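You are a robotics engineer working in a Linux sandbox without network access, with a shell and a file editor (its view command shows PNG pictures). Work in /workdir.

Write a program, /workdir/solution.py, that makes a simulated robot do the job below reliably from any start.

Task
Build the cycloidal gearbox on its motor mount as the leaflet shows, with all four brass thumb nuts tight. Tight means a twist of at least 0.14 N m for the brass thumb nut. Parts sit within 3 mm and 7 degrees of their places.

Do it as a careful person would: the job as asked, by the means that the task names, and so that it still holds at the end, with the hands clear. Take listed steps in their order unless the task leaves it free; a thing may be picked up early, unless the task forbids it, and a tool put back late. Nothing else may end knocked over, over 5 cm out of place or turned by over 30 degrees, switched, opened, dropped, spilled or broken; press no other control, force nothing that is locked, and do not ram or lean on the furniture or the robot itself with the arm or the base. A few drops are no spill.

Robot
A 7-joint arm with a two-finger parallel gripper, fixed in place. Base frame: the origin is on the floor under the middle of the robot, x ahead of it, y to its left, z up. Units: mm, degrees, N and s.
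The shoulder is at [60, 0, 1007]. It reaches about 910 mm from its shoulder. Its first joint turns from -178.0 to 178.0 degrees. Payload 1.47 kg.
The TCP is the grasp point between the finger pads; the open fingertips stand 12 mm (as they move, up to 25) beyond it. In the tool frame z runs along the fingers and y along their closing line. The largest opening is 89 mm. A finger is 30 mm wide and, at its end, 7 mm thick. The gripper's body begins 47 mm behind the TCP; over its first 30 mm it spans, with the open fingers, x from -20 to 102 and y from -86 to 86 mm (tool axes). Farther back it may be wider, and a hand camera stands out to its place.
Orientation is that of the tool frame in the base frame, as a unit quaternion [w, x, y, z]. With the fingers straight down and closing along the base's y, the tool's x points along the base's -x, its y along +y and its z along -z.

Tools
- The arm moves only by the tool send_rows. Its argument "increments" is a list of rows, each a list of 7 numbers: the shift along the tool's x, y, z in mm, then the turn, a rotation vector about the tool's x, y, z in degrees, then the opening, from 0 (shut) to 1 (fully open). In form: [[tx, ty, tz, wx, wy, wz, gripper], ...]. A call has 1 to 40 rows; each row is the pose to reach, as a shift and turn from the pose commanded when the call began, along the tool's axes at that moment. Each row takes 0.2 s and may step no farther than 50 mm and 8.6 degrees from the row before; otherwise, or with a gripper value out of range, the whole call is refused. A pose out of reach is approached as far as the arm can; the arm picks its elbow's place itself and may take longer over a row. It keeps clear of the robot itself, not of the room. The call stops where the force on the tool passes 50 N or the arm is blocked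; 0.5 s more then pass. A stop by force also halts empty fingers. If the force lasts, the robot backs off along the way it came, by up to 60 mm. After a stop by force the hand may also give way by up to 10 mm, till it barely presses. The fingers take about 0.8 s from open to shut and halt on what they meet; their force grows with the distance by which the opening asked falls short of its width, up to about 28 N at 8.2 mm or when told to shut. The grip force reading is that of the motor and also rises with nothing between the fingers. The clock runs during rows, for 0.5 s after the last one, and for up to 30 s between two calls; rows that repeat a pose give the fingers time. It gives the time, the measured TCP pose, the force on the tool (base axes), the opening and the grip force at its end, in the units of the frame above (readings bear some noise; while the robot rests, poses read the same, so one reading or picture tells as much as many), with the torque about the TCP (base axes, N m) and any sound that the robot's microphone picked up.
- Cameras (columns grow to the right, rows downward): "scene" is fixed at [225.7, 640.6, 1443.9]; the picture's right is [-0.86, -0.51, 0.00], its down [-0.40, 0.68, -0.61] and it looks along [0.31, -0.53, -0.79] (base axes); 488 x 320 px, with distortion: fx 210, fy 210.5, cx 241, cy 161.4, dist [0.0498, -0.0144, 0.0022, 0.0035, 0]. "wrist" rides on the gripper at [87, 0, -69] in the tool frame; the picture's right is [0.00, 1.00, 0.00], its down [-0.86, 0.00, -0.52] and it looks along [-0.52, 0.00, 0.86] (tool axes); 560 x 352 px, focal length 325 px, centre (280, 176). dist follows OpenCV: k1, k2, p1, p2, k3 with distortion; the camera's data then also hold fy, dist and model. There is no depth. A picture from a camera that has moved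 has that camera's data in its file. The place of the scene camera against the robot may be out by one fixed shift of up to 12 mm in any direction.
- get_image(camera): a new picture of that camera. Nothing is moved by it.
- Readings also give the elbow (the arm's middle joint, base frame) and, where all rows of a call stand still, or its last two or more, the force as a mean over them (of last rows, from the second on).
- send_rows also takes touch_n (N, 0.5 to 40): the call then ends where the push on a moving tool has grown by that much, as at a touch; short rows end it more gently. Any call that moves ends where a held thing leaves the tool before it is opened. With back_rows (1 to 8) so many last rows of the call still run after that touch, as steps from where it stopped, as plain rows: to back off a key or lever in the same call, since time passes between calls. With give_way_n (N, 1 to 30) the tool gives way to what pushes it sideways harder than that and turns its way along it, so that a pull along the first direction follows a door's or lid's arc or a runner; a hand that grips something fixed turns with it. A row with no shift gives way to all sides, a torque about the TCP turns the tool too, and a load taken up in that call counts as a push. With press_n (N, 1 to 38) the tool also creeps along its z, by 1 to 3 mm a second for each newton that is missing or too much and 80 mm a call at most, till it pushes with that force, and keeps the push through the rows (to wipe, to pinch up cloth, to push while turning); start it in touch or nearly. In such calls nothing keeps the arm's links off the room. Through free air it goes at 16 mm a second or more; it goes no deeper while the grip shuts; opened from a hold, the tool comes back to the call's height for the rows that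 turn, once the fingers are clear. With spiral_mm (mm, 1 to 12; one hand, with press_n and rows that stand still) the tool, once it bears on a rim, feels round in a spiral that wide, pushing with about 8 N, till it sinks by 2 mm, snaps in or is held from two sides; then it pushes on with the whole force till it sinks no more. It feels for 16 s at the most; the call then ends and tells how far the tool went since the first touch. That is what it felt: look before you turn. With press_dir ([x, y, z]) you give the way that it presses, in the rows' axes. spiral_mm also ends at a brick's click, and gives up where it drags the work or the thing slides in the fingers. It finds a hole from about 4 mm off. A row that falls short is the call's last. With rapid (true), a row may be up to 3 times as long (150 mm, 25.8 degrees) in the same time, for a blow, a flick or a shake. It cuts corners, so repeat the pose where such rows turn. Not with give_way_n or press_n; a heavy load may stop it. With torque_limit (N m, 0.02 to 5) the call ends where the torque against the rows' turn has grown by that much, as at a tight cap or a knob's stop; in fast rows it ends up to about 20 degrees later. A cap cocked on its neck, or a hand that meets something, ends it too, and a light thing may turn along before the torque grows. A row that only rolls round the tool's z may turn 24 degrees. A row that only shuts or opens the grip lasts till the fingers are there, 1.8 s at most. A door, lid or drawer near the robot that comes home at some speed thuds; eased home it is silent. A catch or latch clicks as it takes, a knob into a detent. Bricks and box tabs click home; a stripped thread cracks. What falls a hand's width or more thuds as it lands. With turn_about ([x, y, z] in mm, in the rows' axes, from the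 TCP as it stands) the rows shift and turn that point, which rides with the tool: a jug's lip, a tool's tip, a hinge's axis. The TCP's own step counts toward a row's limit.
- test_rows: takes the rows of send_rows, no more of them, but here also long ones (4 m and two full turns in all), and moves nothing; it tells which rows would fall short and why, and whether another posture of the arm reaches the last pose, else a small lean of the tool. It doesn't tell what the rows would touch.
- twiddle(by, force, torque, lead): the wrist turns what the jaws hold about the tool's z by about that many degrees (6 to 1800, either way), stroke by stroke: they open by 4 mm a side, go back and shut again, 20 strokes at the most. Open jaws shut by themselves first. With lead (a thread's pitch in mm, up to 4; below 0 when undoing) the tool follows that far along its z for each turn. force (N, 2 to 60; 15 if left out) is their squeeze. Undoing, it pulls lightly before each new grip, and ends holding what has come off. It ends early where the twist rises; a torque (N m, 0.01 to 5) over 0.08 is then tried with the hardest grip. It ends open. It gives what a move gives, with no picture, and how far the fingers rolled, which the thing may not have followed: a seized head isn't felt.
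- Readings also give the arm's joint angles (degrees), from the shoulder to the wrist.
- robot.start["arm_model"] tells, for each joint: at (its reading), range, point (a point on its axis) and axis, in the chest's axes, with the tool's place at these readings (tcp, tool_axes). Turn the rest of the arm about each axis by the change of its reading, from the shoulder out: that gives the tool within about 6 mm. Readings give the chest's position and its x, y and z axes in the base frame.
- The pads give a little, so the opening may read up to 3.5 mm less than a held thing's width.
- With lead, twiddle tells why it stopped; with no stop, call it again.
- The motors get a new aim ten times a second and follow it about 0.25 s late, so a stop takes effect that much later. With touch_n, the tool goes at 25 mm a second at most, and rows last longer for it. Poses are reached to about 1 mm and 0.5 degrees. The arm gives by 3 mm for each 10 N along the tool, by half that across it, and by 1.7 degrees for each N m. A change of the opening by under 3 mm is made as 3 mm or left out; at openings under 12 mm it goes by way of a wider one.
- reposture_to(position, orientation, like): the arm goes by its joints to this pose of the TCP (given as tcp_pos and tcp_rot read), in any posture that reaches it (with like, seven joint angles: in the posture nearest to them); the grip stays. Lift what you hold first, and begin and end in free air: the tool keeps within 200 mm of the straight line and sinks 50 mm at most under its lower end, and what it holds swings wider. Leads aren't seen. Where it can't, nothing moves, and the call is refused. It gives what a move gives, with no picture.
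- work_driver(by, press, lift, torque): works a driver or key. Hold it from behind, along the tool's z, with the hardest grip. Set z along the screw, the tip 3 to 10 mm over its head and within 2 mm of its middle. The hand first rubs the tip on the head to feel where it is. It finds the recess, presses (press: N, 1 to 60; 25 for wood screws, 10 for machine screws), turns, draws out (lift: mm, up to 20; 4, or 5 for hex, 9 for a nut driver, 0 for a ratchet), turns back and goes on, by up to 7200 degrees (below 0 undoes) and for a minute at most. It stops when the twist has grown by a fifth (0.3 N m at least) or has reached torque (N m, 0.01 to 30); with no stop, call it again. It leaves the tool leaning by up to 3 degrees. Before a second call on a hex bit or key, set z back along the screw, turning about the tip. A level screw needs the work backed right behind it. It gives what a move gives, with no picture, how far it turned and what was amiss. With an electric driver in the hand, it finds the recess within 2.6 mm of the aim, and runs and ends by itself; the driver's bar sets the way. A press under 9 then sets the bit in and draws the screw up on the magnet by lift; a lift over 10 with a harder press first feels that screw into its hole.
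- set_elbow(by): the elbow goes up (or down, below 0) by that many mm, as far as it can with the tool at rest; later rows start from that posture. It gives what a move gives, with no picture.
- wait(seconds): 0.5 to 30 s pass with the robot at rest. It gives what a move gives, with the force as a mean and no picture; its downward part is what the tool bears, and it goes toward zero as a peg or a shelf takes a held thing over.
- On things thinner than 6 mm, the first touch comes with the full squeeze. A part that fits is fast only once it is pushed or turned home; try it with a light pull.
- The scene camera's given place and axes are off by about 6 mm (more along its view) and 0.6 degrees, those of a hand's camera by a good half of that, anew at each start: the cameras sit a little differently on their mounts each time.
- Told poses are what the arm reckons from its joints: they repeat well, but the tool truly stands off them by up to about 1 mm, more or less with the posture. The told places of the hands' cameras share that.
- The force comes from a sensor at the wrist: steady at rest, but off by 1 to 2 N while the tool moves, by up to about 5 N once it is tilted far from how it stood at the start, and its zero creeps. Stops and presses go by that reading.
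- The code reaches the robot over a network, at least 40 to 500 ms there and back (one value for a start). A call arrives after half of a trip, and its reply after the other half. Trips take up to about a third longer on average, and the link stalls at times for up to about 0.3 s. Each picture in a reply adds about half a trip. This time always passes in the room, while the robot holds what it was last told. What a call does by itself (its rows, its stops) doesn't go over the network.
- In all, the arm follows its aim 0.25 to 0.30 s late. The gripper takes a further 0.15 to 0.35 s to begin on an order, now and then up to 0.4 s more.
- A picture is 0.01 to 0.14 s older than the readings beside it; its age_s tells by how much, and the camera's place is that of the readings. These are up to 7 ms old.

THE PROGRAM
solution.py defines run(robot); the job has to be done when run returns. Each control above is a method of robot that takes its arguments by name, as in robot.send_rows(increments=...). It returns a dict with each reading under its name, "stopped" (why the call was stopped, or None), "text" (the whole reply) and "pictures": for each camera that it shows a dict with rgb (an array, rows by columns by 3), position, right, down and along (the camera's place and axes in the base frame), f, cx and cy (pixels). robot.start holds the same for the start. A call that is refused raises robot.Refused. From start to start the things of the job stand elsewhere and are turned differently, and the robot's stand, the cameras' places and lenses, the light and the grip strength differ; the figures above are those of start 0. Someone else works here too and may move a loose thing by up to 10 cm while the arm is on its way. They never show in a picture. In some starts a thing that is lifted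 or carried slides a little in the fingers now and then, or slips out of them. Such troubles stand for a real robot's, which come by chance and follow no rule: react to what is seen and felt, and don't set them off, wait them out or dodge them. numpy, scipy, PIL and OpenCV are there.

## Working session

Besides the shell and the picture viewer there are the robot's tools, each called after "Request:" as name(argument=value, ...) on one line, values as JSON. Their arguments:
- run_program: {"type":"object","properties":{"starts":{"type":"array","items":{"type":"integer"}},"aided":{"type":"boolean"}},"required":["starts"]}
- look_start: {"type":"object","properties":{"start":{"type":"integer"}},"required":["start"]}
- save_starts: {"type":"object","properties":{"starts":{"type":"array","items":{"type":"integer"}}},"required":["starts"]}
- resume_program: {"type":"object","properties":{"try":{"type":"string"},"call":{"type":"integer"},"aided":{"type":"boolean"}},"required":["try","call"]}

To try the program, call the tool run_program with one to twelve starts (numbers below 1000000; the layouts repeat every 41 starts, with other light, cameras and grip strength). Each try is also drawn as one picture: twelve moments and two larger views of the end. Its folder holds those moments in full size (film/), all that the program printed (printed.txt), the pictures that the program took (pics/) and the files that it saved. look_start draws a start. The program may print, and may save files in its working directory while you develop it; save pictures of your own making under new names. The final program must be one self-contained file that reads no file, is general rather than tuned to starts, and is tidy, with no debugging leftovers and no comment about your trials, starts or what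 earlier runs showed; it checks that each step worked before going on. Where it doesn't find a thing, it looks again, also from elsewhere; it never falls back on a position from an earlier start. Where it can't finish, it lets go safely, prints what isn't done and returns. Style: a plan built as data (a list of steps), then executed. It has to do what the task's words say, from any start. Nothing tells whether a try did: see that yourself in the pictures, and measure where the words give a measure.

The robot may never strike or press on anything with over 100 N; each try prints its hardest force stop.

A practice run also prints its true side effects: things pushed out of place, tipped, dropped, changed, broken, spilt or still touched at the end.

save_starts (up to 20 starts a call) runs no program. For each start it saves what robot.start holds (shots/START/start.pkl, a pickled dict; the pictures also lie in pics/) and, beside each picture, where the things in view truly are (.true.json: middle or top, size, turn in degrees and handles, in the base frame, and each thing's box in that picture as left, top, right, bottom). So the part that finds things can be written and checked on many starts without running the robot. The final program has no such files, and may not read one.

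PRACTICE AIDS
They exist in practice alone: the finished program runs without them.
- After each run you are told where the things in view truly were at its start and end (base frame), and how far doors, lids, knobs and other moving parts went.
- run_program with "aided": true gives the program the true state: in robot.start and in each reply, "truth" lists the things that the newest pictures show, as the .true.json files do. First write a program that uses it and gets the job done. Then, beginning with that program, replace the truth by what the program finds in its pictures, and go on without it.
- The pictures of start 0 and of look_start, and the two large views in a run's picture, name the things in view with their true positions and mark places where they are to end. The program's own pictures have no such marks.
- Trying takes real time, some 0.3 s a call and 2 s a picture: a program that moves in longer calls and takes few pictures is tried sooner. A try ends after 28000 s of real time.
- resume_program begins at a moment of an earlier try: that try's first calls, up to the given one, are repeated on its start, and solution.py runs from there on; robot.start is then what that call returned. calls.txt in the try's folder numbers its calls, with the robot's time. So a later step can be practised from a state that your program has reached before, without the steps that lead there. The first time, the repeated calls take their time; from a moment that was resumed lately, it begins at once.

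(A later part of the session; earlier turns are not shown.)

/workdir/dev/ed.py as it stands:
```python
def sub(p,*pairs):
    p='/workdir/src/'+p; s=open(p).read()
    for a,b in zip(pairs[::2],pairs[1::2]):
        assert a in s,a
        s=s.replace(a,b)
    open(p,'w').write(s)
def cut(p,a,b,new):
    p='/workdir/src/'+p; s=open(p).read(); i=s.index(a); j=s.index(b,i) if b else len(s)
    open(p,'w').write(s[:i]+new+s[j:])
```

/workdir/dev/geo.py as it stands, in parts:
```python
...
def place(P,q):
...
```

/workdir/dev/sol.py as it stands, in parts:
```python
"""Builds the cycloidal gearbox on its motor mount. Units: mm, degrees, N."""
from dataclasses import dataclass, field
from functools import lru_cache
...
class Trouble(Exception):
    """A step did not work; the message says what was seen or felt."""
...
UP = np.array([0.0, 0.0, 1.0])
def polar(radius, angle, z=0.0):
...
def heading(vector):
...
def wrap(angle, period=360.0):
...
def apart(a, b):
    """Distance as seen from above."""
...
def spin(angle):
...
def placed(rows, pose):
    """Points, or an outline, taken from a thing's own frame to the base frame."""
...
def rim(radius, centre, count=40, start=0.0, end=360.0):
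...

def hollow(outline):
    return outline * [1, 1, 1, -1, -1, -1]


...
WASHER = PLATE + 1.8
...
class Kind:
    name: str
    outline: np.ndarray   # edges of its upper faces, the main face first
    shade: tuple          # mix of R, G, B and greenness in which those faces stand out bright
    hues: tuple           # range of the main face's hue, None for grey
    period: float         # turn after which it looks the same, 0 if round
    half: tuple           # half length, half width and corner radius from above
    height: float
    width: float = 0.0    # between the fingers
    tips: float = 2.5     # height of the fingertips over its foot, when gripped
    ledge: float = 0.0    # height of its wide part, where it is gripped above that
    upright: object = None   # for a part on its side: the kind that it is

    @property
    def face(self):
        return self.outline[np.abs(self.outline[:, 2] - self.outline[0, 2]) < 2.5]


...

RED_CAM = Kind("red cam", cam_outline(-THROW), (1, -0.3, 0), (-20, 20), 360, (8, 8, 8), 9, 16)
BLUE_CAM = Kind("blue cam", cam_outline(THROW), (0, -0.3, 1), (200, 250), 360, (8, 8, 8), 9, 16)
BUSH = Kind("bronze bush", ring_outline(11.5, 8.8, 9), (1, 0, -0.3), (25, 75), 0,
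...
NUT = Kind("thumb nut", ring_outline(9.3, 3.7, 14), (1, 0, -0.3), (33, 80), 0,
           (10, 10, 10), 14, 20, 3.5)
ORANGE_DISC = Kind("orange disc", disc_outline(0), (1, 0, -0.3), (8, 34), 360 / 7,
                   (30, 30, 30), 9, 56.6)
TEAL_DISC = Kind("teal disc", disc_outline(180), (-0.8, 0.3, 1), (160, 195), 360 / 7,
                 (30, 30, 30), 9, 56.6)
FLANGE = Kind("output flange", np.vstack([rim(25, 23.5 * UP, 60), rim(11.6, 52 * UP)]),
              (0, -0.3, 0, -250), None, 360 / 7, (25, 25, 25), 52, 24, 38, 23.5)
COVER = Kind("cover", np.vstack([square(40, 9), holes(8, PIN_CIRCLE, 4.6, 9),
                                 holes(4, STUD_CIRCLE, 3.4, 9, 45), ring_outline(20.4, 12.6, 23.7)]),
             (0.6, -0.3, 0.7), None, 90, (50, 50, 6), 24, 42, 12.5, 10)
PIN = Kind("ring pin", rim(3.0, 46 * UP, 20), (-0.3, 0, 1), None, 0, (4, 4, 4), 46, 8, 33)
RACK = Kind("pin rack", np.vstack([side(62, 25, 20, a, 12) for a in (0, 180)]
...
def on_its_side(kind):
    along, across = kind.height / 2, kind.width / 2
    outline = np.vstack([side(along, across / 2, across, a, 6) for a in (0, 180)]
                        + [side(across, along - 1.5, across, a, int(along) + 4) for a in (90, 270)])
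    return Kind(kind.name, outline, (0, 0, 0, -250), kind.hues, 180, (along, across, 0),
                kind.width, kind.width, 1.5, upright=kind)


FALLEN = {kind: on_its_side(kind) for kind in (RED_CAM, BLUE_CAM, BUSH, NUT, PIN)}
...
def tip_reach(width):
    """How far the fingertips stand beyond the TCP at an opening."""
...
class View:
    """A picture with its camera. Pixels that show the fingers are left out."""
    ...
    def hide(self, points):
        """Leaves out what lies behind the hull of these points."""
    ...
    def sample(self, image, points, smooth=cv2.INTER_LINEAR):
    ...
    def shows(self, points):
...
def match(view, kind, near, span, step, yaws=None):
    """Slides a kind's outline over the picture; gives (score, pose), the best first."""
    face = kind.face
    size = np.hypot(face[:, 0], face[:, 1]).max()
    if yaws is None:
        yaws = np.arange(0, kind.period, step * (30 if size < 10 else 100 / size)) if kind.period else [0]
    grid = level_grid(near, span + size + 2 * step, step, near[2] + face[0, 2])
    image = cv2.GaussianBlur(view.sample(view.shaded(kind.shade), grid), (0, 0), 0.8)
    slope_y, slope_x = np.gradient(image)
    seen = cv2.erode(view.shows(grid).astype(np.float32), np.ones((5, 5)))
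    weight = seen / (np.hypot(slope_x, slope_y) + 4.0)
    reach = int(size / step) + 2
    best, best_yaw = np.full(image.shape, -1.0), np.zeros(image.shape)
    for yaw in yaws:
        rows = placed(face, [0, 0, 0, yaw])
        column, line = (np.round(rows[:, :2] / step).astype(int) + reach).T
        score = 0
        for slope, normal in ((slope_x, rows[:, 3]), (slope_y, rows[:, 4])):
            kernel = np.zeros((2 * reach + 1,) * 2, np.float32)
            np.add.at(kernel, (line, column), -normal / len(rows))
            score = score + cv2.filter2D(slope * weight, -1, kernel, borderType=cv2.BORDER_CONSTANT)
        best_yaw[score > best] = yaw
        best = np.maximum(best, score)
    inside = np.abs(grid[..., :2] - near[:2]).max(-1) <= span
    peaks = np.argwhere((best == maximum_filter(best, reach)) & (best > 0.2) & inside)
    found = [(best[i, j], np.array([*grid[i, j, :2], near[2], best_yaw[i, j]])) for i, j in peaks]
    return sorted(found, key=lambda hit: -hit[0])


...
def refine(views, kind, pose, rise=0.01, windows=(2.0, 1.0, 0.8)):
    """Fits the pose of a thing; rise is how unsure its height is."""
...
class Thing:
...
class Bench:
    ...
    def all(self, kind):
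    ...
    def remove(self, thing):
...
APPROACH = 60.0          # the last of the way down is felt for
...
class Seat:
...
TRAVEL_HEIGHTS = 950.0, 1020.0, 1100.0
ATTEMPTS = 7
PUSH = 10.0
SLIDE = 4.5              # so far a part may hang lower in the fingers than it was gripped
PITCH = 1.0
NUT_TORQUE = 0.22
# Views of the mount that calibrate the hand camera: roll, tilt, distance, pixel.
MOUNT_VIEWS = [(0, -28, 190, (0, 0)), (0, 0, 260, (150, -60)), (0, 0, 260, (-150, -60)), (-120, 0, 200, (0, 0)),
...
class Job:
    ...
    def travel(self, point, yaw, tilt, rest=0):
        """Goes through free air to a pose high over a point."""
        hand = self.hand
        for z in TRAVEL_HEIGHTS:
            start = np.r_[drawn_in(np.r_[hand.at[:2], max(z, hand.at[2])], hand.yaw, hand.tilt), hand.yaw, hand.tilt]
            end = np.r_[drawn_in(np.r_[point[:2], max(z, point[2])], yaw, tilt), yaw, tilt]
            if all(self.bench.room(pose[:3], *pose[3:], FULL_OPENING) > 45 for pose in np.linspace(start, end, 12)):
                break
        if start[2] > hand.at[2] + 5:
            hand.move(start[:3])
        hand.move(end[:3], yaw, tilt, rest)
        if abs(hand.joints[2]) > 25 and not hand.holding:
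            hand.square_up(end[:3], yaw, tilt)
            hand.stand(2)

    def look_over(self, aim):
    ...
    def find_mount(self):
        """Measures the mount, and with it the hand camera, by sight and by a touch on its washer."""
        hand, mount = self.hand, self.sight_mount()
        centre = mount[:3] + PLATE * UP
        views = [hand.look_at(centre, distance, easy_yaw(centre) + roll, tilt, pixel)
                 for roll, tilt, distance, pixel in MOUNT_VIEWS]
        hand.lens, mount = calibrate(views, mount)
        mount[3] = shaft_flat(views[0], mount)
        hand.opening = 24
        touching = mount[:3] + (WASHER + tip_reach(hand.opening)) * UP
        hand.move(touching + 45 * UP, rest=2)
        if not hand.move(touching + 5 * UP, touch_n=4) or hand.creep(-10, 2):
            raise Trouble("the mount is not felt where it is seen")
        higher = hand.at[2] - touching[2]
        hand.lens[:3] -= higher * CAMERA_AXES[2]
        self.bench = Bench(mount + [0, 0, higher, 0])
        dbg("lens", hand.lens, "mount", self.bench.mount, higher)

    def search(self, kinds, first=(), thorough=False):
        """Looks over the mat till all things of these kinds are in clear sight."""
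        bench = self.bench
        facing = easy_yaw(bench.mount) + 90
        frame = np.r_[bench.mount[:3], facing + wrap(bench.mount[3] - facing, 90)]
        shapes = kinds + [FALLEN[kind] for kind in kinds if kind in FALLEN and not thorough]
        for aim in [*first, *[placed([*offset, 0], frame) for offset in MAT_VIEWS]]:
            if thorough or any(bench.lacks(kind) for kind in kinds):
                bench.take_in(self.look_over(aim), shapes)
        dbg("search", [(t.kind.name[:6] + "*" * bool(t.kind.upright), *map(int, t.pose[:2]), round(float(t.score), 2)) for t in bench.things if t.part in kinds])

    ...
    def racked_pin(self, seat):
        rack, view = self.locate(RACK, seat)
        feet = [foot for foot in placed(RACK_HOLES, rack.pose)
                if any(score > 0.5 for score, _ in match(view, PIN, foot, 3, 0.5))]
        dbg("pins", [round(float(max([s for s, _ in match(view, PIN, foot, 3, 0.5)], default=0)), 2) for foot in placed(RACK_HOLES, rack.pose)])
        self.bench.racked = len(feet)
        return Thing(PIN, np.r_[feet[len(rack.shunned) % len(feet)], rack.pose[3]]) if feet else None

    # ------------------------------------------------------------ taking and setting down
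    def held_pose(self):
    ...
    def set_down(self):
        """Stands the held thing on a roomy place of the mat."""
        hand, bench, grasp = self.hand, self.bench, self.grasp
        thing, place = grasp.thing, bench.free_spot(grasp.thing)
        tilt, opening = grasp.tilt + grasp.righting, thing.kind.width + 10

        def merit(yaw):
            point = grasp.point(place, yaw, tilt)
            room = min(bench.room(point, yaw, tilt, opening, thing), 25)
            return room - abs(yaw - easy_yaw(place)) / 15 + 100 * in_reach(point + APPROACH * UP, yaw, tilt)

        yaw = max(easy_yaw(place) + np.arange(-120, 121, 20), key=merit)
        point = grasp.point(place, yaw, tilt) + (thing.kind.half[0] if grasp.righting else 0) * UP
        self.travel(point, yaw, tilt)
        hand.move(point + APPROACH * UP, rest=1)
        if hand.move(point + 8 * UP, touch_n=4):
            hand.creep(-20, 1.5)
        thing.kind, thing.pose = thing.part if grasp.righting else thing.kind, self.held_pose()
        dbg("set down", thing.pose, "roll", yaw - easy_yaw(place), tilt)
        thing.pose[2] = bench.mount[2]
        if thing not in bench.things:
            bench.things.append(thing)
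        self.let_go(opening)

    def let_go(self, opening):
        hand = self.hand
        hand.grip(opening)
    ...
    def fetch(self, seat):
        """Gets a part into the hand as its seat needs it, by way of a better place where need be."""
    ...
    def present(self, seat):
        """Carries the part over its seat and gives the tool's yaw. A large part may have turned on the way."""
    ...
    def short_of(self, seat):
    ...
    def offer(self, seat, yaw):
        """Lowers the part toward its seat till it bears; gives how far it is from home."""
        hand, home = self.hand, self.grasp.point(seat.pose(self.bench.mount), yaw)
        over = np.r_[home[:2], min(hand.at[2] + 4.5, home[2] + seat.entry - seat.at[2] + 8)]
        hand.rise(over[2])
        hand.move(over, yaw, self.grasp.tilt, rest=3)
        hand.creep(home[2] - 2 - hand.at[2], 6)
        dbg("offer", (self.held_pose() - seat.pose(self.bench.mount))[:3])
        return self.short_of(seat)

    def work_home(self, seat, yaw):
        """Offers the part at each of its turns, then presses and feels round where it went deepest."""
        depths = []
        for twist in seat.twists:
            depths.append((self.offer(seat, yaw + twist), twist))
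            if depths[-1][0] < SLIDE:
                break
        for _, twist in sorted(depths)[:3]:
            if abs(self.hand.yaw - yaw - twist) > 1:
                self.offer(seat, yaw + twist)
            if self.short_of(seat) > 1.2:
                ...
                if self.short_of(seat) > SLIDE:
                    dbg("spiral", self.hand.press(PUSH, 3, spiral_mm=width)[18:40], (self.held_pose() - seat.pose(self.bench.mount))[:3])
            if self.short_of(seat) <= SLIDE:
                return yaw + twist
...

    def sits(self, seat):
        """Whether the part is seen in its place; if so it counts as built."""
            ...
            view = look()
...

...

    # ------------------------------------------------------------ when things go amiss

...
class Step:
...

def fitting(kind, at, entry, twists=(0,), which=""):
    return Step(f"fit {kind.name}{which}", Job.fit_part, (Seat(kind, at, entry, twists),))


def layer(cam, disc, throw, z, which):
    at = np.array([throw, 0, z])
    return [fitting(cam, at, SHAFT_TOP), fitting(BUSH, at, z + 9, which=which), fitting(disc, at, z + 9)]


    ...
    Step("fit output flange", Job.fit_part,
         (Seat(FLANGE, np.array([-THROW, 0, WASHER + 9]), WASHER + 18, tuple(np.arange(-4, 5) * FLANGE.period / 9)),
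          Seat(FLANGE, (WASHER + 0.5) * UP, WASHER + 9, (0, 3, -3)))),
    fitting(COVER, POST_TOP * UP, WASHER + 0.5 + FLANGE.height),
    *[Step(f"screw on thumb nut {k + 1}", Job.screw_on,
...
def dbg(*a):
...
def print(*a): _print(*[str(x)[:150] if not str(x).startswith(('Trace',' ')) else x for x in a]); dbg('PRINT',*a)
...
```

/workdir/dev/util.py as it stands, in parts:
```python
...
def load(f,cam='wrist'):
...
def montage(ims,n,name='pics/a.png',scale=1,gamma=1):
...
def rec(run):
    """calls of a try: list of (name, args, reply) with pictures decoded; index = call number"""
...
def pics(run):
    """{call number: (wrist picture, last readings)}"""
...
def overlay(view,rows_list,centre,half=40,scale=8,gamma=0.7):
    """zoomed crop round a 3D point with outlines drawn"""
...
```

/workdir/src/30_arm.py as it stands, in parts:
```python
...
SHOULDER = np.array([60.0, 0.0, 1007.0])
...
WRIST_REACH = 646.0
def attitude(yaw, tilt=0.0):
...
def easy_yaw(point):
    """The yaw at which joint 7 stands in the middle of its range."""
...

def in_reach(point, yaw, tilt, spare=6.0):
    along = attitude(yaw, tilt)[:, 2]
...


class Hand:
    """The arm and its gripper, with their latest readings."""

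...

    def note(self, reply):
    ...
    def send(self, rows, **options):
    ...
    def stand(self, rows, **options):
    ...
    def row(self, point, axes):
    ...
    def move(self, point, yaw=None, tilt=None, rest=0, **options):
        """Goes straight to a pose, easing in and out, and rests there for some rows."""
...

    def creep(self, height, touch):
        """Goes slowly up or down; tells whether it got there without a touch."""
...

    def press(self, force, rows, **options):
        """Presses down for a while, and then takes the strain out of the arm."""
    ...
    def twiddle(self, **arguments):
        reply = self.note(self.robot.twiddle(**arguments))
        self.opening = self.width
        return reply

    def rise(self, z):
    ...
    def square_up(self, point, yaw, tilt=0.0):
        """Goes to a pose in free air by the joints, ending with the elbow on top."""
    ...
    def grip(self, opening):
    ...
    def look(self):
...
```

```bash
cd /workdir && cat > dev/m3.py <<'E'
import sys; sys.path.insert(0,'/workdir/dev')
from util import *
L=rec('020_start26')
print(L[0][2]['arm_model']['range'])
for n,k,r in L:
    if r.get('n') in (64,65,66,67,68,69,76,79,80,81,82,83): print(r['n'],r.get('tcp_pos'),[(x['name'][-4:],x['centre'],x['tilt']) for x in r.get('truth') or [] if 'nut' in x['name'] and x['centre'][0]>400 and r['n']<70 or 'bush' in x['name'] and r['n']>70], r.get('sound'))
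E
python3 dev/m3.py; grep -h "PRINT" runs/01[6789]_*/log.txt runs/020_*/log.txt | cut -c1-150;  grep -B1 "left the tool" runs/*/log.txt | cut -c1-170
```

```text
[[-175.0, 175.0], [-116.0, 118.0], [-175.0, 175.0], [-3.0, 181.0], [-175.0, 175.0], [-95.0, 178.0], [-175.0, 175.0]]
64 None [(' nut', [477.0, 347.0, 747.0], 0)] None
65 [488.1, 357.3, 828.0] [(' nut', [477.0, 347.0, 747.0], 0)] None
66 [488.3, 358.2, 768.8] [(' nut', [568.0, 358.0, 747.0], 0)] None
67 [488.2, 358.3, 768.7] [(' nut', [568.0, 358.0, 747.0], 0)] None
68 [488.6, 358.6, 828.7] [(' nut', [568.0, 358.0, 747.0], 0)] None
69 [489.4, 357.8, 949.9] [(' nut', [568.0, 358.0, 747.0], 0)] None
76 [467.4, 88.7, 768.0] [('bush', [445.0, 172.0, 744.0], 0), ('bush', [458.0, 86.0, 745.0], 0)] None
79 [468.1, 89.1, 950.4] [('bush', [445.0, 172.0, 744.0], 0), ('bush', [458.0, 87.0, 927.0], 0)] None
80 [444.1, 264.3, 950.2] [('bush', [445.0, 172.0, 744.0], 0), ('bush', [457.0, 279.0, 934.0], 72)] None
81 [443.8, 263.8, 832.5] [('bush', [445.0, 172.0, 744.0], 0), ('bush', [495.0, 327.0, 744.0], 180)] None
82 [443.9, 263.6, 892.6] [('bush', [445.0, 172.0, 744.0], 0), ('bush', [495.0, 327.0, 744.0], 180)] None
83 [443.4, 263.5, 950.1] [('bush', [445.0, 172.0, 744.0], 0), ('bush', [495.0, 327.0, 744.0], 180)] None
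@3 PRINT every row is in reach
@11 PRINT 767 0 729 653 would fall short: row 1 (row 1: the arm is stretched; short by 5.0 mm and 0.0 degrees; no clear posture reache
@19 PRINT 867 0 719 652 would fall short: row 1 (row 1: the arm is stretched; short by 4.0 mm and 0.0 degrees; no clear posture reache
@27 PRINT 950 0 699 651 would fall short: row 1 (row 1: the arm is stretched; short by 4.0 mm and 0.0 degrees; no clear posture reache
@35 PRINT 767 -20 806 652 would fall short: row 1 (row 1: the arm is stretched; short by 5.0 mm and 0.0 degrees; no clear posture reache
@43 PRINT 767 0 194 118 would fall short: row 1 (row 1: the arm would meet the robot's body; short by 18.0 mm and 0.0 degrees; another
@51 PRINT 830 0 142 96 would fall short: row 1 (row 1: joint 2, 4 at its end (1 is at the shoulder); short by 4.0 mm and 0.0 degrees;
@59 PRINT 950 0 116 194 would fall short: row 1 (row 1: the arm would meet the robot's body; short by 6.0 mm and 0.0 degrees; no clear
@67 PRINT 767 -60 350 182 would fall short: row 1 (row 1: joint 6 at its end (1 is at the shoulder); short by 12.0 mm and 3.0 degrees; a
@75 PRINT 950 -60 300 48 would fall short: row 1 (row 1: joint 4 at its end (1 is at the shoulder); short by 29.0 mm and 8.0 degrees; a
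@76 PRINT 640 613 [ 0.5 -0.3 -0.9] -0.0 61.4
@77 PRINT 660 631 [-0.4 -0.5  0. ] -0.0 50.0
@78 PRINT 670 641 [-0.3 -0.3 -0.3] -0.0 41.6
@79 PRINT 675 645 [0.2 0.7 0.2] -0.0 33.4
@80 PRINT 680 650 [-1.1 -2.4 -0.7] 0.1 29.3
@81 PRINT 685 655 [-4.  -5.5 -0.8] 0.1 19.4
@82 PRINT 690 659 [-7.8 -9.1 -0.9] 0.3 19.5
@279 PRINT fit ring pin 7: the arm did not get to [ 456. -150.  906.  179.    0.]: out of reach
@295 PRINT fit ring pin 7: the ring pin stays 45 mm over its seat
@296 PRINT fit ring pin 7: the arm did not get to [ 456. -156.  950.  180.   -1.]: out of reach
@318 PRINT fit ring pin 7: the arm did not get to [ 457. -150.  884.  180.    0.]: out of reach
@319 PRINT fit ring pin 7: the arm did not get to [ 459. -151.  950.  180.   -0.]: out of reach
@342 PRINT fit ring pin 7: the ring pin stays 45 mm over its seat
@343 PRINT fit ring pin 7: the arm did not get to [ 459. -146.  950.  180.   -1.]: out of reach
@350 PRINT Not done: fit ring pin 7; fit ring pin 8; fit output flange; fit cover; screw on thumb nut 1; screw on thumb nut 2; screw on thumb nut 3; s
@191 PRINT fit ring pin 2: the arm did not get to [376. 420. 905. 269.   0.]: out of reach
@204 PRINT fit ring pin 2: the arm did not get to [376. 416. 887. 270.   0.]: out of reach
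@205 PRINT fit ring pin 2: the arm did not get to [378. 417. 950. 270.  -0.]: out of reach
@225 PRINT fit ring pin 2: the arm did not get to [376. 416. 884. 270.   0.]: out of reach
@226 PRINT fit ring pin 2: the arm did not get to [378. 418. 950. 270.  -0.]: out of reach
@246 PRINT fit ring pin 2: the arm did not get to [376. 416. 886. 270.   0.]: out of reach
@247 PRINT fit ring pin 2: the arm did not get to [378. 418. 950. 270.  -0.]: out of reach
@254 PRINT Not done: fit ring pin 2; fit ring pin 3; fit ring pin 4; fit ring pin 5; fit ring pin 6; fit ring pin 7; fit ring pin 8; fit output flange
@104 PRINT fit blue cam: the fingers hold nothing
@424 PRINT The gearbox is built and its four thumb nuts are tight.
@7 PRINT [-0.1  0.1] 0 z-1.6 -> [-0.1 -0. ] 0.2 z-24.5 lean[-0.3  0. ] n3 [-0.4 -0.3  0. ]
@13 PRINT [1.2 0.1] 0 z-0.9 -> [-0.   0.1] 0.0 z-19.8 lean[-0.   0.3] n3 [ 0.2  0.4 -0.3]
@20 PRINT [-0.5  0. ] 0 z-6.4 -> [-0.4 -0.1] 0.0 z-24.7 lean[0. 0.] n4 [ 0.1 -1.7 -0.7]
@27 PRINT [0.  1.2] 0 z-0.3 -> [-0.5  0.3] 0.0 z-1.8 lean[-0.3 -0.2] n4 [ 0.   0.2 -0.8]
@34 PRINT [ 0.4 -1.6] 0 z-0.4 -> [-0.6 -1.1] 0.0 z-1.2 lean[0.1 0.1] n4 [-0.6  0.5 -0.9]
@42 PRINT [2.2 0.4] 0 z-0.7 -> [ 1.4 -0.2] 0.0 z-0.6 lean[0. 0.] n5 [ 0.   0.3 -0.7]
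@50 PRINT [1.4 0.2] 4 z-0.6 -> [ 0.5 -0.2] 3.8 z-1.3 lean[-0.1 -0.3] n5 [-0.1  0.6  0. ]
@55 PRINT [0.1 0.4] 0 z-1.3 -> [-1.  0.] -0.2 z-21.7 lean[ 0.1 -0.1] n2 [-0.5  0.7  0.3]
@62 PRINT [1.1 0.5] 0 z-1.0 -> [-0.6 -0.2] 0.3 z-2.9 lean[-0.2 -0.3] n4 [0.1 0.8 0.7]
@70 PRINT [-0.8 -0.1] -0 z-6.5 -> [-0.9 -0.2] 0.0 z-25.6 lean[ 0.1 -0.1] n5 [-0.2 -1.7 -0.5]
@78 PRINT [0.8 1.6] -0 z-1.4 -> [-0.7  0.7] -0.1 z-1.4 lean[-0.3  0. ] n5 [-0.2  0.7 -0.7]
@86 PRINT [-0.  -1.5] 0 z-1.5 -> [-0.6 -2.6] 0.3 z-1.6 lean[ 0.4 -0. ] n5 [0.5 0.3 0.1]
@93 PRINT [2.6 0.4] 0 z-1.9 -> [ 2.5 -0.3] -0.2 z-1.8 lean[-0.1 -0.3] n4 [-0.2 -0.3 -1.8]
@100 PRINT [1.5 0.9] 4 z-1.9 -> [ 1.5 -0.2] 4.2 z-1.7 lean[-0.2  0.3] n4 [ 0.2 -0.4 -1.3]
@91 PRINT fit orange disc: the hand met something over the orange disc
@485 PRINT The gearbox is built and its four thumb nuts are tight.
@368 PRINT 8.5 8.6 8.5 8.6 8.7 8.7 8.8 8.5 17.1 17.7 17.6 17.7 17.5 17.5 17.4 17.6 17.3 17.6
@416 PRINT -27 17.6 17.6 17.4 17.5 17.5 17.4 17.4 17.4 17.5 17.5 16.9 7.5 1.1
@436 PRINT The gearbox is built and its four thumb nuts are tight.
@107 PRINT fit bronze bush 2: the fingers hold nothing
@438 PRINT The gearbox is built and its four thumb nuts are tight.
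@67 PRINT the fingers hold nothing
@81 PRINT the fingers hold nothing
@84 PRINT the arm did not get to [599. 384. 950. 160.   0.]: out of reach
@85 PRINT the arm did not get to [369. 572. 950. 240.   0.]: out of reach
@153 PRINT fit blue cam: the fingers hold nothing
@460 PRINT screw on thumb nut 2: the thumb nut did not get tight: it turns too hard, or the strokes slip, at about 0.21 N m
@477 PRINT screw on thumb nut 2: the thumb nut does not find its stud
@502 PRINT screw on thumb nut 2: the thumb nut does not find its stud
@527 PRINT screw on thumb nut 2: the thumb nut does not find its stud
@551 PRINT screw on thumb nut 2: the thumb nut does not find its stud
@578 PRINT screw on thumb nut 2: the thumb nut does not find its stud
@604 PRINT screw on thumb nut 2: the thumb nut does not find its stud
@612 PRINT Not done: screw on thumb nut 2; screw on thumb nut 3; screw on thumb nut 4
runs/015_start26/log.txt-@70 D (array([256.42457138, 481.05267771, 739.93029723,   0.00000008]), np.float64(0.9841269841269841)) [ 0.37  0.   28.67] 19.5
runs/015_start26/log.txt:   #71 send t147.1 [256.0, 479.7, 828.5] F[-0.3, -0.3, 0.1] Mz0.0 w0.0 j3=-0.1 j7=157.8  row 4: the held thing left the tool
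--
runs/015_start26/log.txt-    raise Trouble(f"the arm did not get to {goal.round()}: {reply['stopped'] or 'out of reach'}")
runs/015_start26/log.txt:<run_path>.Trouble: the arm did not get to [256. 480. 829.  90.  -0.]: stopped in row 4: the held thing left the tool; the commanded pose is now 
--
runs/020_start26/log.txt-   #80 send t188.3 [444.1, 264.3, 950.2] F[-0.2, -0.7, 0.1] Mz-0.08 w23.1 j3=-78.5 j7=-50.0  
runs/020_start26/log.txt:   #81 send t189.8 [443.8, 263.8, 832.5] F[0.2, -0.8, 0.6] Mz-0.03 w0.0 j3=-115.8 j7=-61.7  row 4: the held thing left the tool
--
runs/020_start7/log.txt-   #152 send t305.0 [313.4, 425.9, 950.1] F[-0.4, 0.0, 0.2] Mz-0.01 w16.0 j3=9.6 j7=-26.2  
runs/020_start7/log.txt:   #153 send t306.5 [404.8, 411.2, 950.3] F[-0.7, 0.0, 0.8] Mz-0.01 w0.0 j3=4.5 j7=-9.0  row 5: the held thing left the tool
```

```bash
cd /workdir && cat > dev/m4.py <<'E'
import sys,re; sys.path.insert(0,'/workdir/dev')
from util import *
from sol import *
import glob
ims=[]
for run in ('020_start22','020_start2','020_start10','020_start7','018_start5','020_start12'):
    P=pics(run); log=open(f'runs/{run}/log.txt').read(); st=pickle.load(open(sorted(glob.glob(f'runs/{run}/state_*.pkl'))[0],'rb')); M=st['bench']['mount']
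    steps=[(int(a),int(b)) for a,b in re.findall(r'@(\d+) --- step (\d+)',log)]
    pos=[];neg=[];own=[]
    for n in map(int,re.findall(r'@(\d+) confirm',log)):
        s=max(b for a,b in steps if a<n)
        v=View(P[n][0],st['lens'],P[n][1]['width'])
        if 8<=s<=15:
            for k in range(8):
                g=placed(polar(32,45*k,50),M)
                if not v.shows(placed(PIN.outline,np.r_[g,0])[:,:3]).all(): continue
                sc=max([x for x,_ in match(v,PIN,g,2.5,0.5)],default=0)
                (own if k==s-8 else pos if k<s-8 else neg).append(round(float(sc),2))
        if s in(12,16): ims.append(overlay(v,[],M[:3]+[0,0,85],half=85,scale=2))
    print(run,'own',own,'neg',sorted(neg)[-5:])
montage(ims[:12],4)
E
python3 dev/m4.py
```

```text
020_start22 own [0.76, 0.88, 0.73, 0.87, 0.76, 0.85, 0.65, 0.89] neg [0.46, 0.51, 0.52, 0.54, 0.54]
020_start2 own [0.67, 0.83, 0.58, 0.81, 0.62, 0.84, 0.72, 0.83] neg [0.34, 0.4, 0.53, 0.53, 0.53]
020_start10 own [0.67, 0.81, 0.59, 0.81, 0.6, 0.78, 0.66, 0.84] neg [0.3, 0.36, 0.48, 0.51, 0.52]
020_start7 own [0.64, 0.88, 0.58, 0.86, 0.59, 0.88, 0.61, 0.88] neg [0.29, 0.47, 0.47, 0.49, 0.5]
018_start5 own [0.69, 0.56, 0.59, 0.31, 0.63, 0.63, 0.38, 0.63, 0.63, 0.56] neg [0.31, 0.33, 0.48, 0.53, 0.55]
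020_start12 own [0.81, 0.82, 0.53, 0.8, 0.57, 0.84, 0.66, 0.83] neg [0.3, 0.3, 0.52, 0.53, 0.53]
```

View /workdir/pics/a.png

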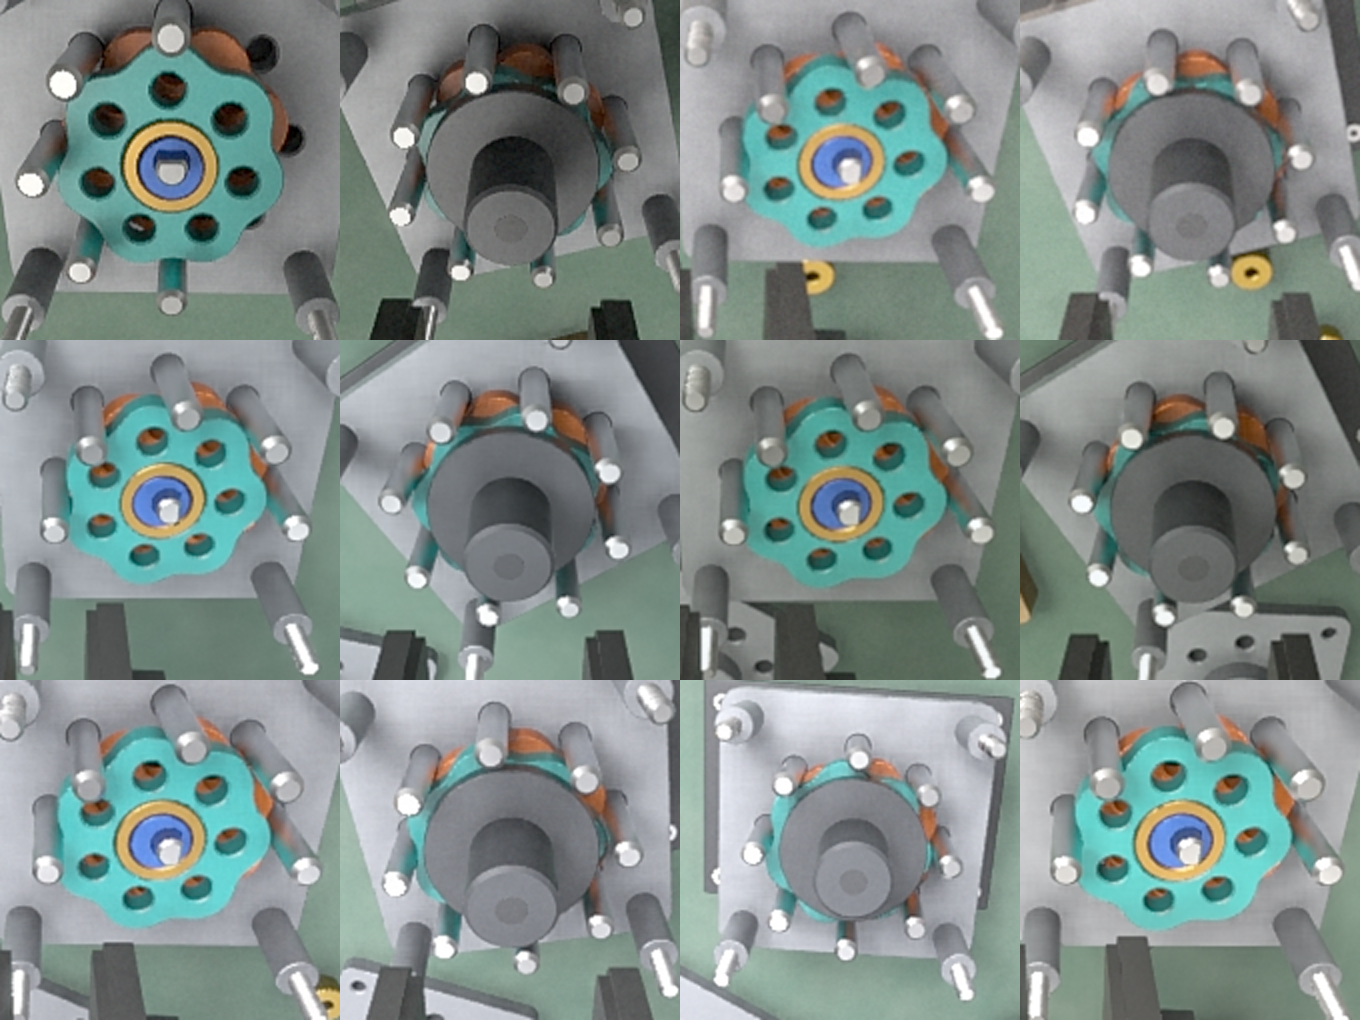

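```bash
cd /workdir && cp -r src dev/src_020 && cat > dev/e1.py <<'E'
import sys; sys.path.insert(0,'/workdir/dev')
from ed import *
sub('10_shapes.py',
'''    width: float = 0.0    # between the fingers
''','''    width: float = 0.0    # between the fingers
    probe: float = 1.0    # opening at which the fingertips bear on it alone, once it is fitted
''',
'(8, 8, 8), 9, 16)\nBLUE','(8, 8, 8), 9, 16, 11)\nBLUE',
'(8, 8, 8), 9, 16)\nBUSH','(8, 8, 8), 9, 16, 11)\nBUSH',
'9, 24)','9, 24, 19.5)','14, 20, 3.5)','14, 20, 10, 3.5)','9, 56.6)','9, 56.6, 36)','52, 24, 38, 23.5)','52, 24, 14, 38, 23.5)',
'24, 42, 12.5, 10)','24, 42, 31, 12.5, 10)','46, 8, 33)','46, 8, 1, 33)','kind.width, kind.width, 1.5, upright=kind)','kind.width, kind.width, tips=1.5, upright=kind)')
cut('30_arm.py','def in_reach','class Hand','''def stretch(point, yaw, tilt):
    """How far the wrist is from the shoulder."""
    along = attitude(yaw, tilt)[:, 2]
    flange = point - 246.8 * along - SHOULDER
    outward = flange - (flange @ along) * along
    return float(np.linalg.norm(flange - 76 * outward / np.linalg.norm(outward)))


def in_reach(point, yaw, tilt, spare=6.0):
    return 130 < stretch(point, yaw, tilt) < WRIST_REACH - spare and abs(yaw - easy_yaw(point)) < 168


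''')
cut('30_arm.py','    def creep','    def press','''    def creep(self, way, touch, step=2.4):
        """Shifts the tool slowly; tells whether it went all the way without a touch."""
        count = int(np.clip(np.linalg.norm(way) / step, 1, 40))
        rows = [self.row(self.at + way * (k + 1) / count, self.axes) for k in range(count)]
        return not self.send(rows, touch_n=touch)["stopped"]

''')
sub('50_job.py','hand.creep(-10, 2)','hand.creep(-10 * UP, 2)','hand.creep(-20, 1.5)','hand.creep(-20 * UP, 1.5)','hand.creep(home[2] - 2 - hand.at[2], 6)','hand.creep((home[2] - 2 - hand.at[2]) * UP, 6)',
'''        if start[2] > hand.at[2] + 5:
            hand.move(start[:3])
        hand.move(end[:3], yaw, tilt, rest)
        if abs(hand.joints[2]) > 25 and not hand.holding:
            hand.square_up(end[:3], yaw, tilt)
            hand.stand(2)
''','''        for pose in [start, end] if start[2] > hand.at[2] + 5 else [end]:
            hand.move(pose[:3], *pose[3:], rest=rest if pose is end else 0)
            if abs(hand.joints[2]) > (60 if hand.holding else 25):
                hand.square_up(pose[:3], *pose[3:])
                hand.stand(2)
''',
'''        shapes = kinds + [FALLEN[kind] for kind in kinds if kind in FALLEN and not thorough]
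''','''        shapes = [kind for kind in kinds if kind is not PIN]
        shapes += [FALLEN[kind] for kind in kinds if kind in FALLEN and not thorough]
''',
'''        return Thing(PIN, np.r_[feet[len(rack.shunned) % len(feet)], rack.pose[3]]) if feet else None
''','''        if feet:
            return Thing(PIN, np.r_[feet[len(rack.shunned) % len(feet)], rack.pose[3]], shunned=rack.shunned)
        return None
''',
'''            return room - abs(yaw - easy_yaw(place)) / 15 + 100 * in_reach(point + APPROACH * UP, yaw, tilt)
''','''            ease = min(stretch(point, yaw, tilt), 320) / 10 - abs(yaw - easy_yaw(place)) / 15
            return room + ease + 100 * in_reach(point + APPROACH * UP, yaw, tilt)
''',
'''        self.travel(point, yaw, tilt)
        hand.move(point + APPROACH * UP, rest=1)
''','''        self.travel(point, yaw, max(tilt, EASY_TILT))
        hand.move(point + APPROACH * UP, yaw, tilt, rest=1)
''',
'''        self.let_go(opening)

''','''        self.let_go(opening)
        hand.move([*hand.at[:2], TRAVEL_HEIGHTS[0] - 10], tilt=max(tilt, EASY_TILT))

''',
'ATTEMPTS = 7\n','EASY_TILT = -25.0        # a hand that leans more folds the arm when it is raised near the shoulder\nATTEMPTS = 7\n',
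'''                    dbg("spiral", self.hand.press(PUSH, 3, spiral_mm=width)[18:40], (self.held_pose()''','''                    self.hand.press(PUSH, 3, spiral_mm=width)
                    dbg("spiral", (self.held_pose()''',
'PITCH = 1.0\nNUT_TORQUE = 0.22\n','HOME = 1.8               # a part whose top is felt this near its right height is in place\nPITCH = 1.0\nNUT_TORQUE, LEAST_TORQUE = 0.21, 0.17\n')
cut('50_job.py','    def sits','    # ------------------------------------------------------------ when','''    def square_cam(self):
        """Draws the seated disc sideways, so that the flat of its cam lies on that of the shaft."""
        hand, middle = self.hand, self.hand.at
        hand.creep(polar(-3, self.bench.mount[3]), 3, step=0.3)
        dbg("nudge", (hand.at - middle) @ spin(self.bench.mount[3]), hand.force @ spin(self.bench.mount[3]))
        hand.move(hand.at + polar(0.8, self.bench.mount[3]), rest=1)

    def square_discs(self):
        """Turns the seated flange till the upper disc, which it takes along, is seen to stand true."""
        hand, bench = self.hand, self.bench
        disc = next(thing for thing in bench.built if thing.kind is TEAL_DISC)
        for _ in range(4):
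            view = hand.look()
            view.hide(column(bench.mount[:3] + (WASHER + 18) * UP, FLANGE.half[0] + 0.3, 6))
            view.hide(column(bench.mount[:3] + (WASHER + 18) * UP, FLANGE.width / 2, 40))
            for pin in (thing for thing in bench.built if thing.kind is PIN):
                view.hide(column(pin.pose[:3] + 26 * UP, 5, 20))
            pose, share = refine([view], TEAL_DISC, disc.pose)
            turned = pose[3] - disc.pose[3]
            dbg("teal", pose - disc.pose, share)
            if abs(turned) < 1.5 or share < 0.3:
                return
            hand.move(hand.at, hand.yaw - np.clip(turned + np.sign(turned), -7, 7), rest=3)

    def feel_top(self, seat):
        """Feels for the part in its seat with the fingertips; gives how much too high it stands."""
        hand, kind, goal = self.hand, seat.kind, seat.pose(self.bench.mount)
        yaw = hand.yaw if apart(hand.at, goal) < 10 else easy_yaw(goal)
        top = goal[:3] + (kind.height + tip_reach(kind.probe)) * UP
        if kind in (RED_CAM, BLUE_CAM):
            top[:2] = self.bench.mount[:2]
        if apart(hand.at, goal) >= 10:
            self.travel(top, yaw, 0)
        hand.opening = kind.probe
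        hand.move(top + 50 * UP, yaw, 0, rest=3)
        if hand.move(top + 5 * UP, touch_n=3) and hand.creep(-9 * UP, 2, step=1.5):
            hand.rise(top[2] + 50)
            dbg("felt nothing")
            return -np.inf
        if HOME < hand.at[2] - top[2] < SLIDE + 1 and kind is not NUT:
            hand.press(PUSH, 9)
        high = hand.at[2] - top[2]
        dbg("felt", high)
        hand.rise(top[2] + 50)
        return high

    def sits(self, seat):
        """Whether the part is felt in its place. One that stands too high counts as loose again."""
        high, goal = self.feel_top(seat), seat.pose(self.bench.mount)
        self.presented = None
        if abs(high) < HOME:
            self.bench.built.append(Thing(seat.kind, goal))
        elif high > 0:
            self.bench.things.append(Thing(seat.kind, goal + [0, 0, high, 0], 2.0))
        return abs(high) < HOME

    def fit_part(self, stages, finish=None):
        """Takes a part through its stages, of which the last is its seat."""
        seat = stages[-1]
        if self.presented is seat and self.sits(seat):
            return
        self.fetch(seat)
        yaw = self.present(seat)
        for stage in stages:
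            yaw = self.work_home(stage, yaw)
        if finish:
            finish(self)
        self.bench.remove(self.grasp.thing)
        self.let_go(seat.kind.width + 6)
        if not self.sits(seat):
            raise Trouble(f"the {seat.kind.name} is not felt in its place")

    def start_nut(self, seat):
        """Leaves the fingers round a nut that stands on the stud."""
        hand, on_thread = self.hand, seat.entry - seat.at[2] - 1
        high = self.feel_top(seat) if self.presented is seat else -np.inf
        if high > -HOME:
            hand.grip(NUT.width + 12)
            point = seat.pose(self.bench.mount)[:3] + (high + NUT.tips + tip_reach(NUT.width)) * UP
            if not hand.move(point, touch_n=4):
                raise Trouble("the hand met something over the stud")
            return
        self.fetch(seat)
        if self.offer(seat, self.present(seat)) > on_thread:
            felt = hand.press(8, 3, spiral_mm=3)
            dbg("spiral", felt[18:40], (self.held_pose() - seat.pose(self.bench.mount))[:3])
            if self.short_of(seat) > on_thread and "held from two sides" not in felt:
                raise Trouble("the thumb nut does not find its stud")
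        self.bench.remove(self.grasp.thing)
        self.grasp = None

    def screw_on(self, seat):
        self.start_nut(seat)
        for _ in range(4):
            stopped = self.hand.twiddle(by=1800, lead=PITCH, torque=NUT_TORQUE)
            if stopped:
                break
        self.let_go(NUT.width + 10)
        slipping = re.search(r"at about ([\\d.]+) N m", stopped)
        if "torque asked" not in stopped and not (slipping and float(slipping[1]) >= LEAST_TORQUE):
            raise Trouble(f"the thumb nut did not get tight: {stopped or 'the twist did not rise'}")
        if abs(self.feel_top(seat)) > HOME:
            raise Trouble("the thumb nut is not felt down on the cover")
        self.bench.built.append(Thing(NUT, seat.pose(self.bench.mount)))

''')
sub('50_job.py',
'''def fitting(kind, at, entry, twists=(0,), which=""):
    return Step(f"fit {kind.name}{which}", Job.fit_part, (Seat(kind, at, entry, twists),))
''','''def fitting(kind, at, entry, finish=None, which=""):
    return Step(f"fit {kind.name}{which}", Job.fit_part, ([Seat(kind, at, entry)], finish))
''','fitting(disc, at, z + 9)]','\n            fitting(disc, at, z + 9, Job.square_cam)]','which=which), \n','which=which),\n',
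'         (Seat(FLANGE, np','         ([Seat(FLANGE, np','          Seat(FLANGE, (WASHER + 0.5) * UP, WASHER + 9, (0, 3, -3)))),','           Seat(FLANGE, (WASHER + 1) * UP, WASHER + 9, (3, 6, 0, -3))], Job.square_discs)),',
'WASHER + 0.5 + FLANGE.height','WASHER + 1 + FLANGE.height')
sub('30_arm.py','''        reply = self.note(self.robot.twiddle(**arguments))
        self.opening = self.width
        return reply
''','''        stopped = self.note(self.robot.twiddle(**arguments))["stopped"]
        self.opening = self.width
        return stopped or ""
''')
sub('10_shapes.py','from dataclasses','import re\nfrom dataclasses','def hollow(outline):','''def column(foot, radius, height):
    return np.vstack([rim(radius, foot + z * UP)[:, :3] for z in (0, height)])


def hollow(outline):''')
sub('20_vision.py','column, line =','across, down =','(line, column)','(down, across)')
E
python3 dev/e1.py && echo "SKIP=(19,20,21)" > dev/t_short.py && ./build.sh dev/t_short.py && grep -n "re\b" dev/rec.py | head -3; cat > dev/m4.py <<'E'
import sys,re; sys.path.insert(0,'/workdir/dev')
from util import *
from sol import *
import glob
for run in ('020_start22','020_start2','020_start10','020_start7','018_start5'):
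    P=pics(run); log=open(f'runs/{run}/log.txt').read(); st=pickle.load(open(sorted(glob.glob(f'runs/{run}/state_*.pkl'))[0],'rb')); M=st['bench']['mount']
    steps=[(int(a),int(b)) for a,b in re.findall(r'@(\d+) --- step (\d+)',log)]
    for n in map(int,re.findall(r'@(\d+) confirm',log)):
        s=max(b for a,b in steps if a<n)
        if s!=16: continue
        view=View(P[n][0],st['lens'],P[n][1]['width'])
        view.hide(column(M[:3] + (WASHER + 18) * UP, FLANGE.half[0] + 0.3, 6))
        view.hide(column(M[:3] + (WASHER + 18) * UP, FLANGE.width / 2, 40))
        for k in range(8): view.hide(column(placed(polar(32,45*k,50),M) + 26 * UP, 5, 20))
        g=np.r_[placed([-1.8,0,70.8],M),M[3]]
        p,sh=refine([view],TEAL_DISC,g); print(run,p-g,sh)
E
python3 dev/m4.py
```

```text
32:    b=job.bench; t=lambda L:[(x.kind.name,x.pose,x.score) for x in L]
35:def _restore(job):
42:    if _RESUME and job.bench is None: _restore(job)
020_start22 [ 0.003 -0.81   0.     1.64 ] 0.1016949152542373
020_start2 [ 0.672 -0.838  0.    -1.274] 0.1694915254237288
020_start10 [ 1.884 -0.759 -0.    -1.629] 0.15254237288135594
020_start7 [-0.714 -1.715  0.     0.111] 0.15254237288135594
018_start5 [ 1.121  0.262  0.    -0.812] 0.17796610169491525
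018_start5 [ 0.282 -0.433  0.    -4.601] 0.2711864406779661
```

```bash
cd /workdir && cat > dev/m5.py <<'E'
import sys,glob,os; sys.path.insert(0,'/workdir/dev')
from util import *
from sol import *
if not os.path.exists('dev/fl.pkl'):
  D=[]
  for run in sorted(os.listdir('runs')):
    if not os.path.exists(f'runs/{run}/rec.pkl'): continue
    S=sorted(glob.glob(f'runs/{run}/state_*.pkl')); lens=pickle.load(open(S[0],'rb'))['lens'] if S else np.zeros(8)
    for n,k,r in rec(run):
        if n!='get_image' or 'wrist' not in r['pictures']: continue
        for x in r.get('truth') or []:
            if 'flange' in x['name'] and x['centre'][2]<770:
                v=View(r['pictures']['wrist'],lens,r['last']['width']); c=np.array([*x['centre'][:2],740.])
                d=c-v.place; ang=np.degrees(np.arctan2(np.hypot(*d[:2]),-d[2]))
                if v.shows(column(c,26,24)).all() and ang>46 and np.linalg.norm(d)<460: D.append((run,r.get('n'),r['pictures']['wrist'],lens,c,x['yaw'],ang,np.linalg.norm(d)))
  pickle.dump(D,open('dev/fl.pkl','wb'))
D=pickle.load(open('dev/fl.pkl','rb'))
def drive_pin_yaw(view, pose):
    view.hide(column(pose[:3] + 17 * UP, FLANGE.half[0] + 0.5, 1))
    across = polar(1, heading(pose[:3] - view.place) + 90)
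    image = np.log(view.rgb.mean(2) + 10)
    def contrast(yaw):
        points = np.array([pose[:3] + polar(19, yaw + k * FLANGE.period, z) for k in range(7) for z in range(1, 12)])
        points = points[view.shows(points)]
        left, inner_left, inner_right, right = (view.sample(image, points + way * across, cv2.INTER_CUBIC) for way in (-A, -B, B, A))
        if MODE==0: return (np.abs(left - inner_left) + np.abs(right - inner_right)).mean()
        if MODE==1: return (left - inner_left + right - inner_right).mean()
        return np.sqrt(np.abs((left - inner_left) * (right - inner_right))).mean()
    c=[(contrast(y),y) for y in np.arange(0, FLANGE.period, 0.5)]
    return max(c)[1], max(c)[0]/np.median([abs(a) for a,b in c])
ims=[]
for run,n,p,lens,c,yaw,ang,d in D:
    v=View(p,lens); h=match(v,FLANGE,c,10,1.0)
    if not h: continue
    pose,sh=refine([v],FLANGE,h[0][1]); out=[]
    for MODE,A,B in((0,3.5,1.3),(1,3.5,1.3),(2,3.5,1.3)):
        y,q=drive_pin_yaw(v,pose); out.append(f"{wrap(y-yaw,360/7):6.1f} {q:.1f}")
    print(run,n,round(ang),round(d),round(h[0][0],2),round(sh,2),(pose[:2]-c[:2]).round(1),*out)
E
python3 dev/m5.py 2>&1 | tail -50
```

```text
008_start0 None 53 377 0.53 0.78 [-0.2  2.6]    1.1 1.7  -20.9 2.2    1.6 2.3
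008_start0 None 48 345 0.51 0.85 [0.7 4.7]    7.6 1.7   25.1 1.8    7.6 2.1
008_start12 None 55 394 0.51 0.65 [ 3.4 -1. ]    0.2 2.7   -0.8 7.7    0.7 3.1
008_start16 None 52 380 0.42 0.75 [ 0.6 -0.6]    0.7 2.0  -13.3 3.5    0.7 2.1
008_start2 None 48 346 0.5 0.88 [-2.3  3.9]    3.9 1.4  -11.6 2.1    3.9 1.4
008_start30 None 48 348 0.56 0.95 [2.8 0.9]   -0.1 1.3   12.9 3.8    0.4 1.7
008_start33 None 54 386 0.47 0.78 [-3.6  2.5]   -5.1 1.5   11.4 2.1  -17.5 1.4
010_start26 12 46 338 0.62 0.97 [0.1 0.1]    2.6 1.4  -13.4 2.2    1.1 1.7
018_start12 19 55 388 0.52 0.72 [2.6 0.3]   -0.8 1.8   -1.3 3.4   -0.8 2.4
018_start12 67 51 440 0.61 0.79 [ 3.2 -3.8]   -5.3 1.8  -11.3 2.9   -5.8 2.2
018_start12 93 50 330 0.33 0.55 [ 2.2 -0.4]  -23.8 1.3   23.6 2.0  -23.3 1.6
018_start12 98 50 331 0.54 0.65 [ 2.1 -0.7]    1.7 2.3    1.7 4.0    1.7 2.9
018_start12 154 50 329 0.53 0.62 [ 2.5 -0.3]   -9.3 1.3   20.7 2.2    0.2 1.7
018_start12 159 49 336 0.58 0.73 [ 3.  -0.2]    0.2 2.3    0.2 7.3    0.2 3.1
018_start12 193 47 344 0.58 0.69 [ 0.9 -0.8]    1.2 1.6  -15.3 2.6  -13.8 1.8
018_start12 227 47 341 0.55 0.67 [ 2.6 -0.7]    1.2 2.1   -1.3 4.9    1.2 2.6
018_start26 12 46 338 0.62 0.94 [ 0.2 -0. ]    1.6 1.6  -12.9 2.3    1.1 2.0
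018_start26 95 48 422 0.62 0.96 [ 1.  -0.9]   -8.9 1.6   10.1 2.9    0.6 2.0
020_start10 110 46 313 0.55 0.74 [-0.7 -0. ]    1.4 2.3    1.9 7.1    1.9 2.5
020_start10 166 46 316 0.56 0.82 [-0.4  1.7]   -0.6 2.2   -0.1 5.7   -0.6 2.9
020_start10 225 47 351 0.57 0.84 [0.  1.8]   -0.1 2.8    0.4 7.5    0.4 3.7
020_start10 262 46 349 0.58 0.85 [-0.5  2.1]    1.4 3.0    0.9 9.0    0.9 3.6
020_start12 19 54 388 0.5 0.67 [2.4 0.5]   -1.8 2.2   -1.3 6.5   -1.8 2.8
020_start12 57 51 440 0.61 0.82 [ 3.8 -3.8]   -2.8 2.2  -17.8 4.2   -2.3 2.8
020_start12 82 50 330 0.33 0.52 [ 1.8 -0.7]   20.2 1.3   15.2 1.6   20.2 1.6
020_start12 91 50 332 0.55 0.68 [ 2.9 -0.2]    1.2 2.4    1.2 6.4    1.2 3.0
020_start12 140 50 328 0.52 0.63 [ 2.3 -0.4]  -16.3 1.3   24.1 2.1  -21.3 1.7
020_start12 145 49 338 0.55 0.72 [3.7 0.2]    0.2 2.7    0.2 7.5    0.2 3.3
020_start12 187 47 346 0.55 0.76 [ 3.2 -0.6]   -1.3 1.8   -1.3 2.6   -1.3 2.2
020_start12 219 47 341 0.55 0.67 [ 1.4 -0.9]    2.7 1.8    2.2 4.5    2.2 2.2
020_start2 17 48 351 0.52 0.82 [-1.4  3.3]    2.4 1.4  -12.6 2.7   -1.1 1.5
020_start26 12 46 338 0.62 0.96 [0.2 0.1]    2.6 1.4   11.6 2.0    0.1 1.7
```

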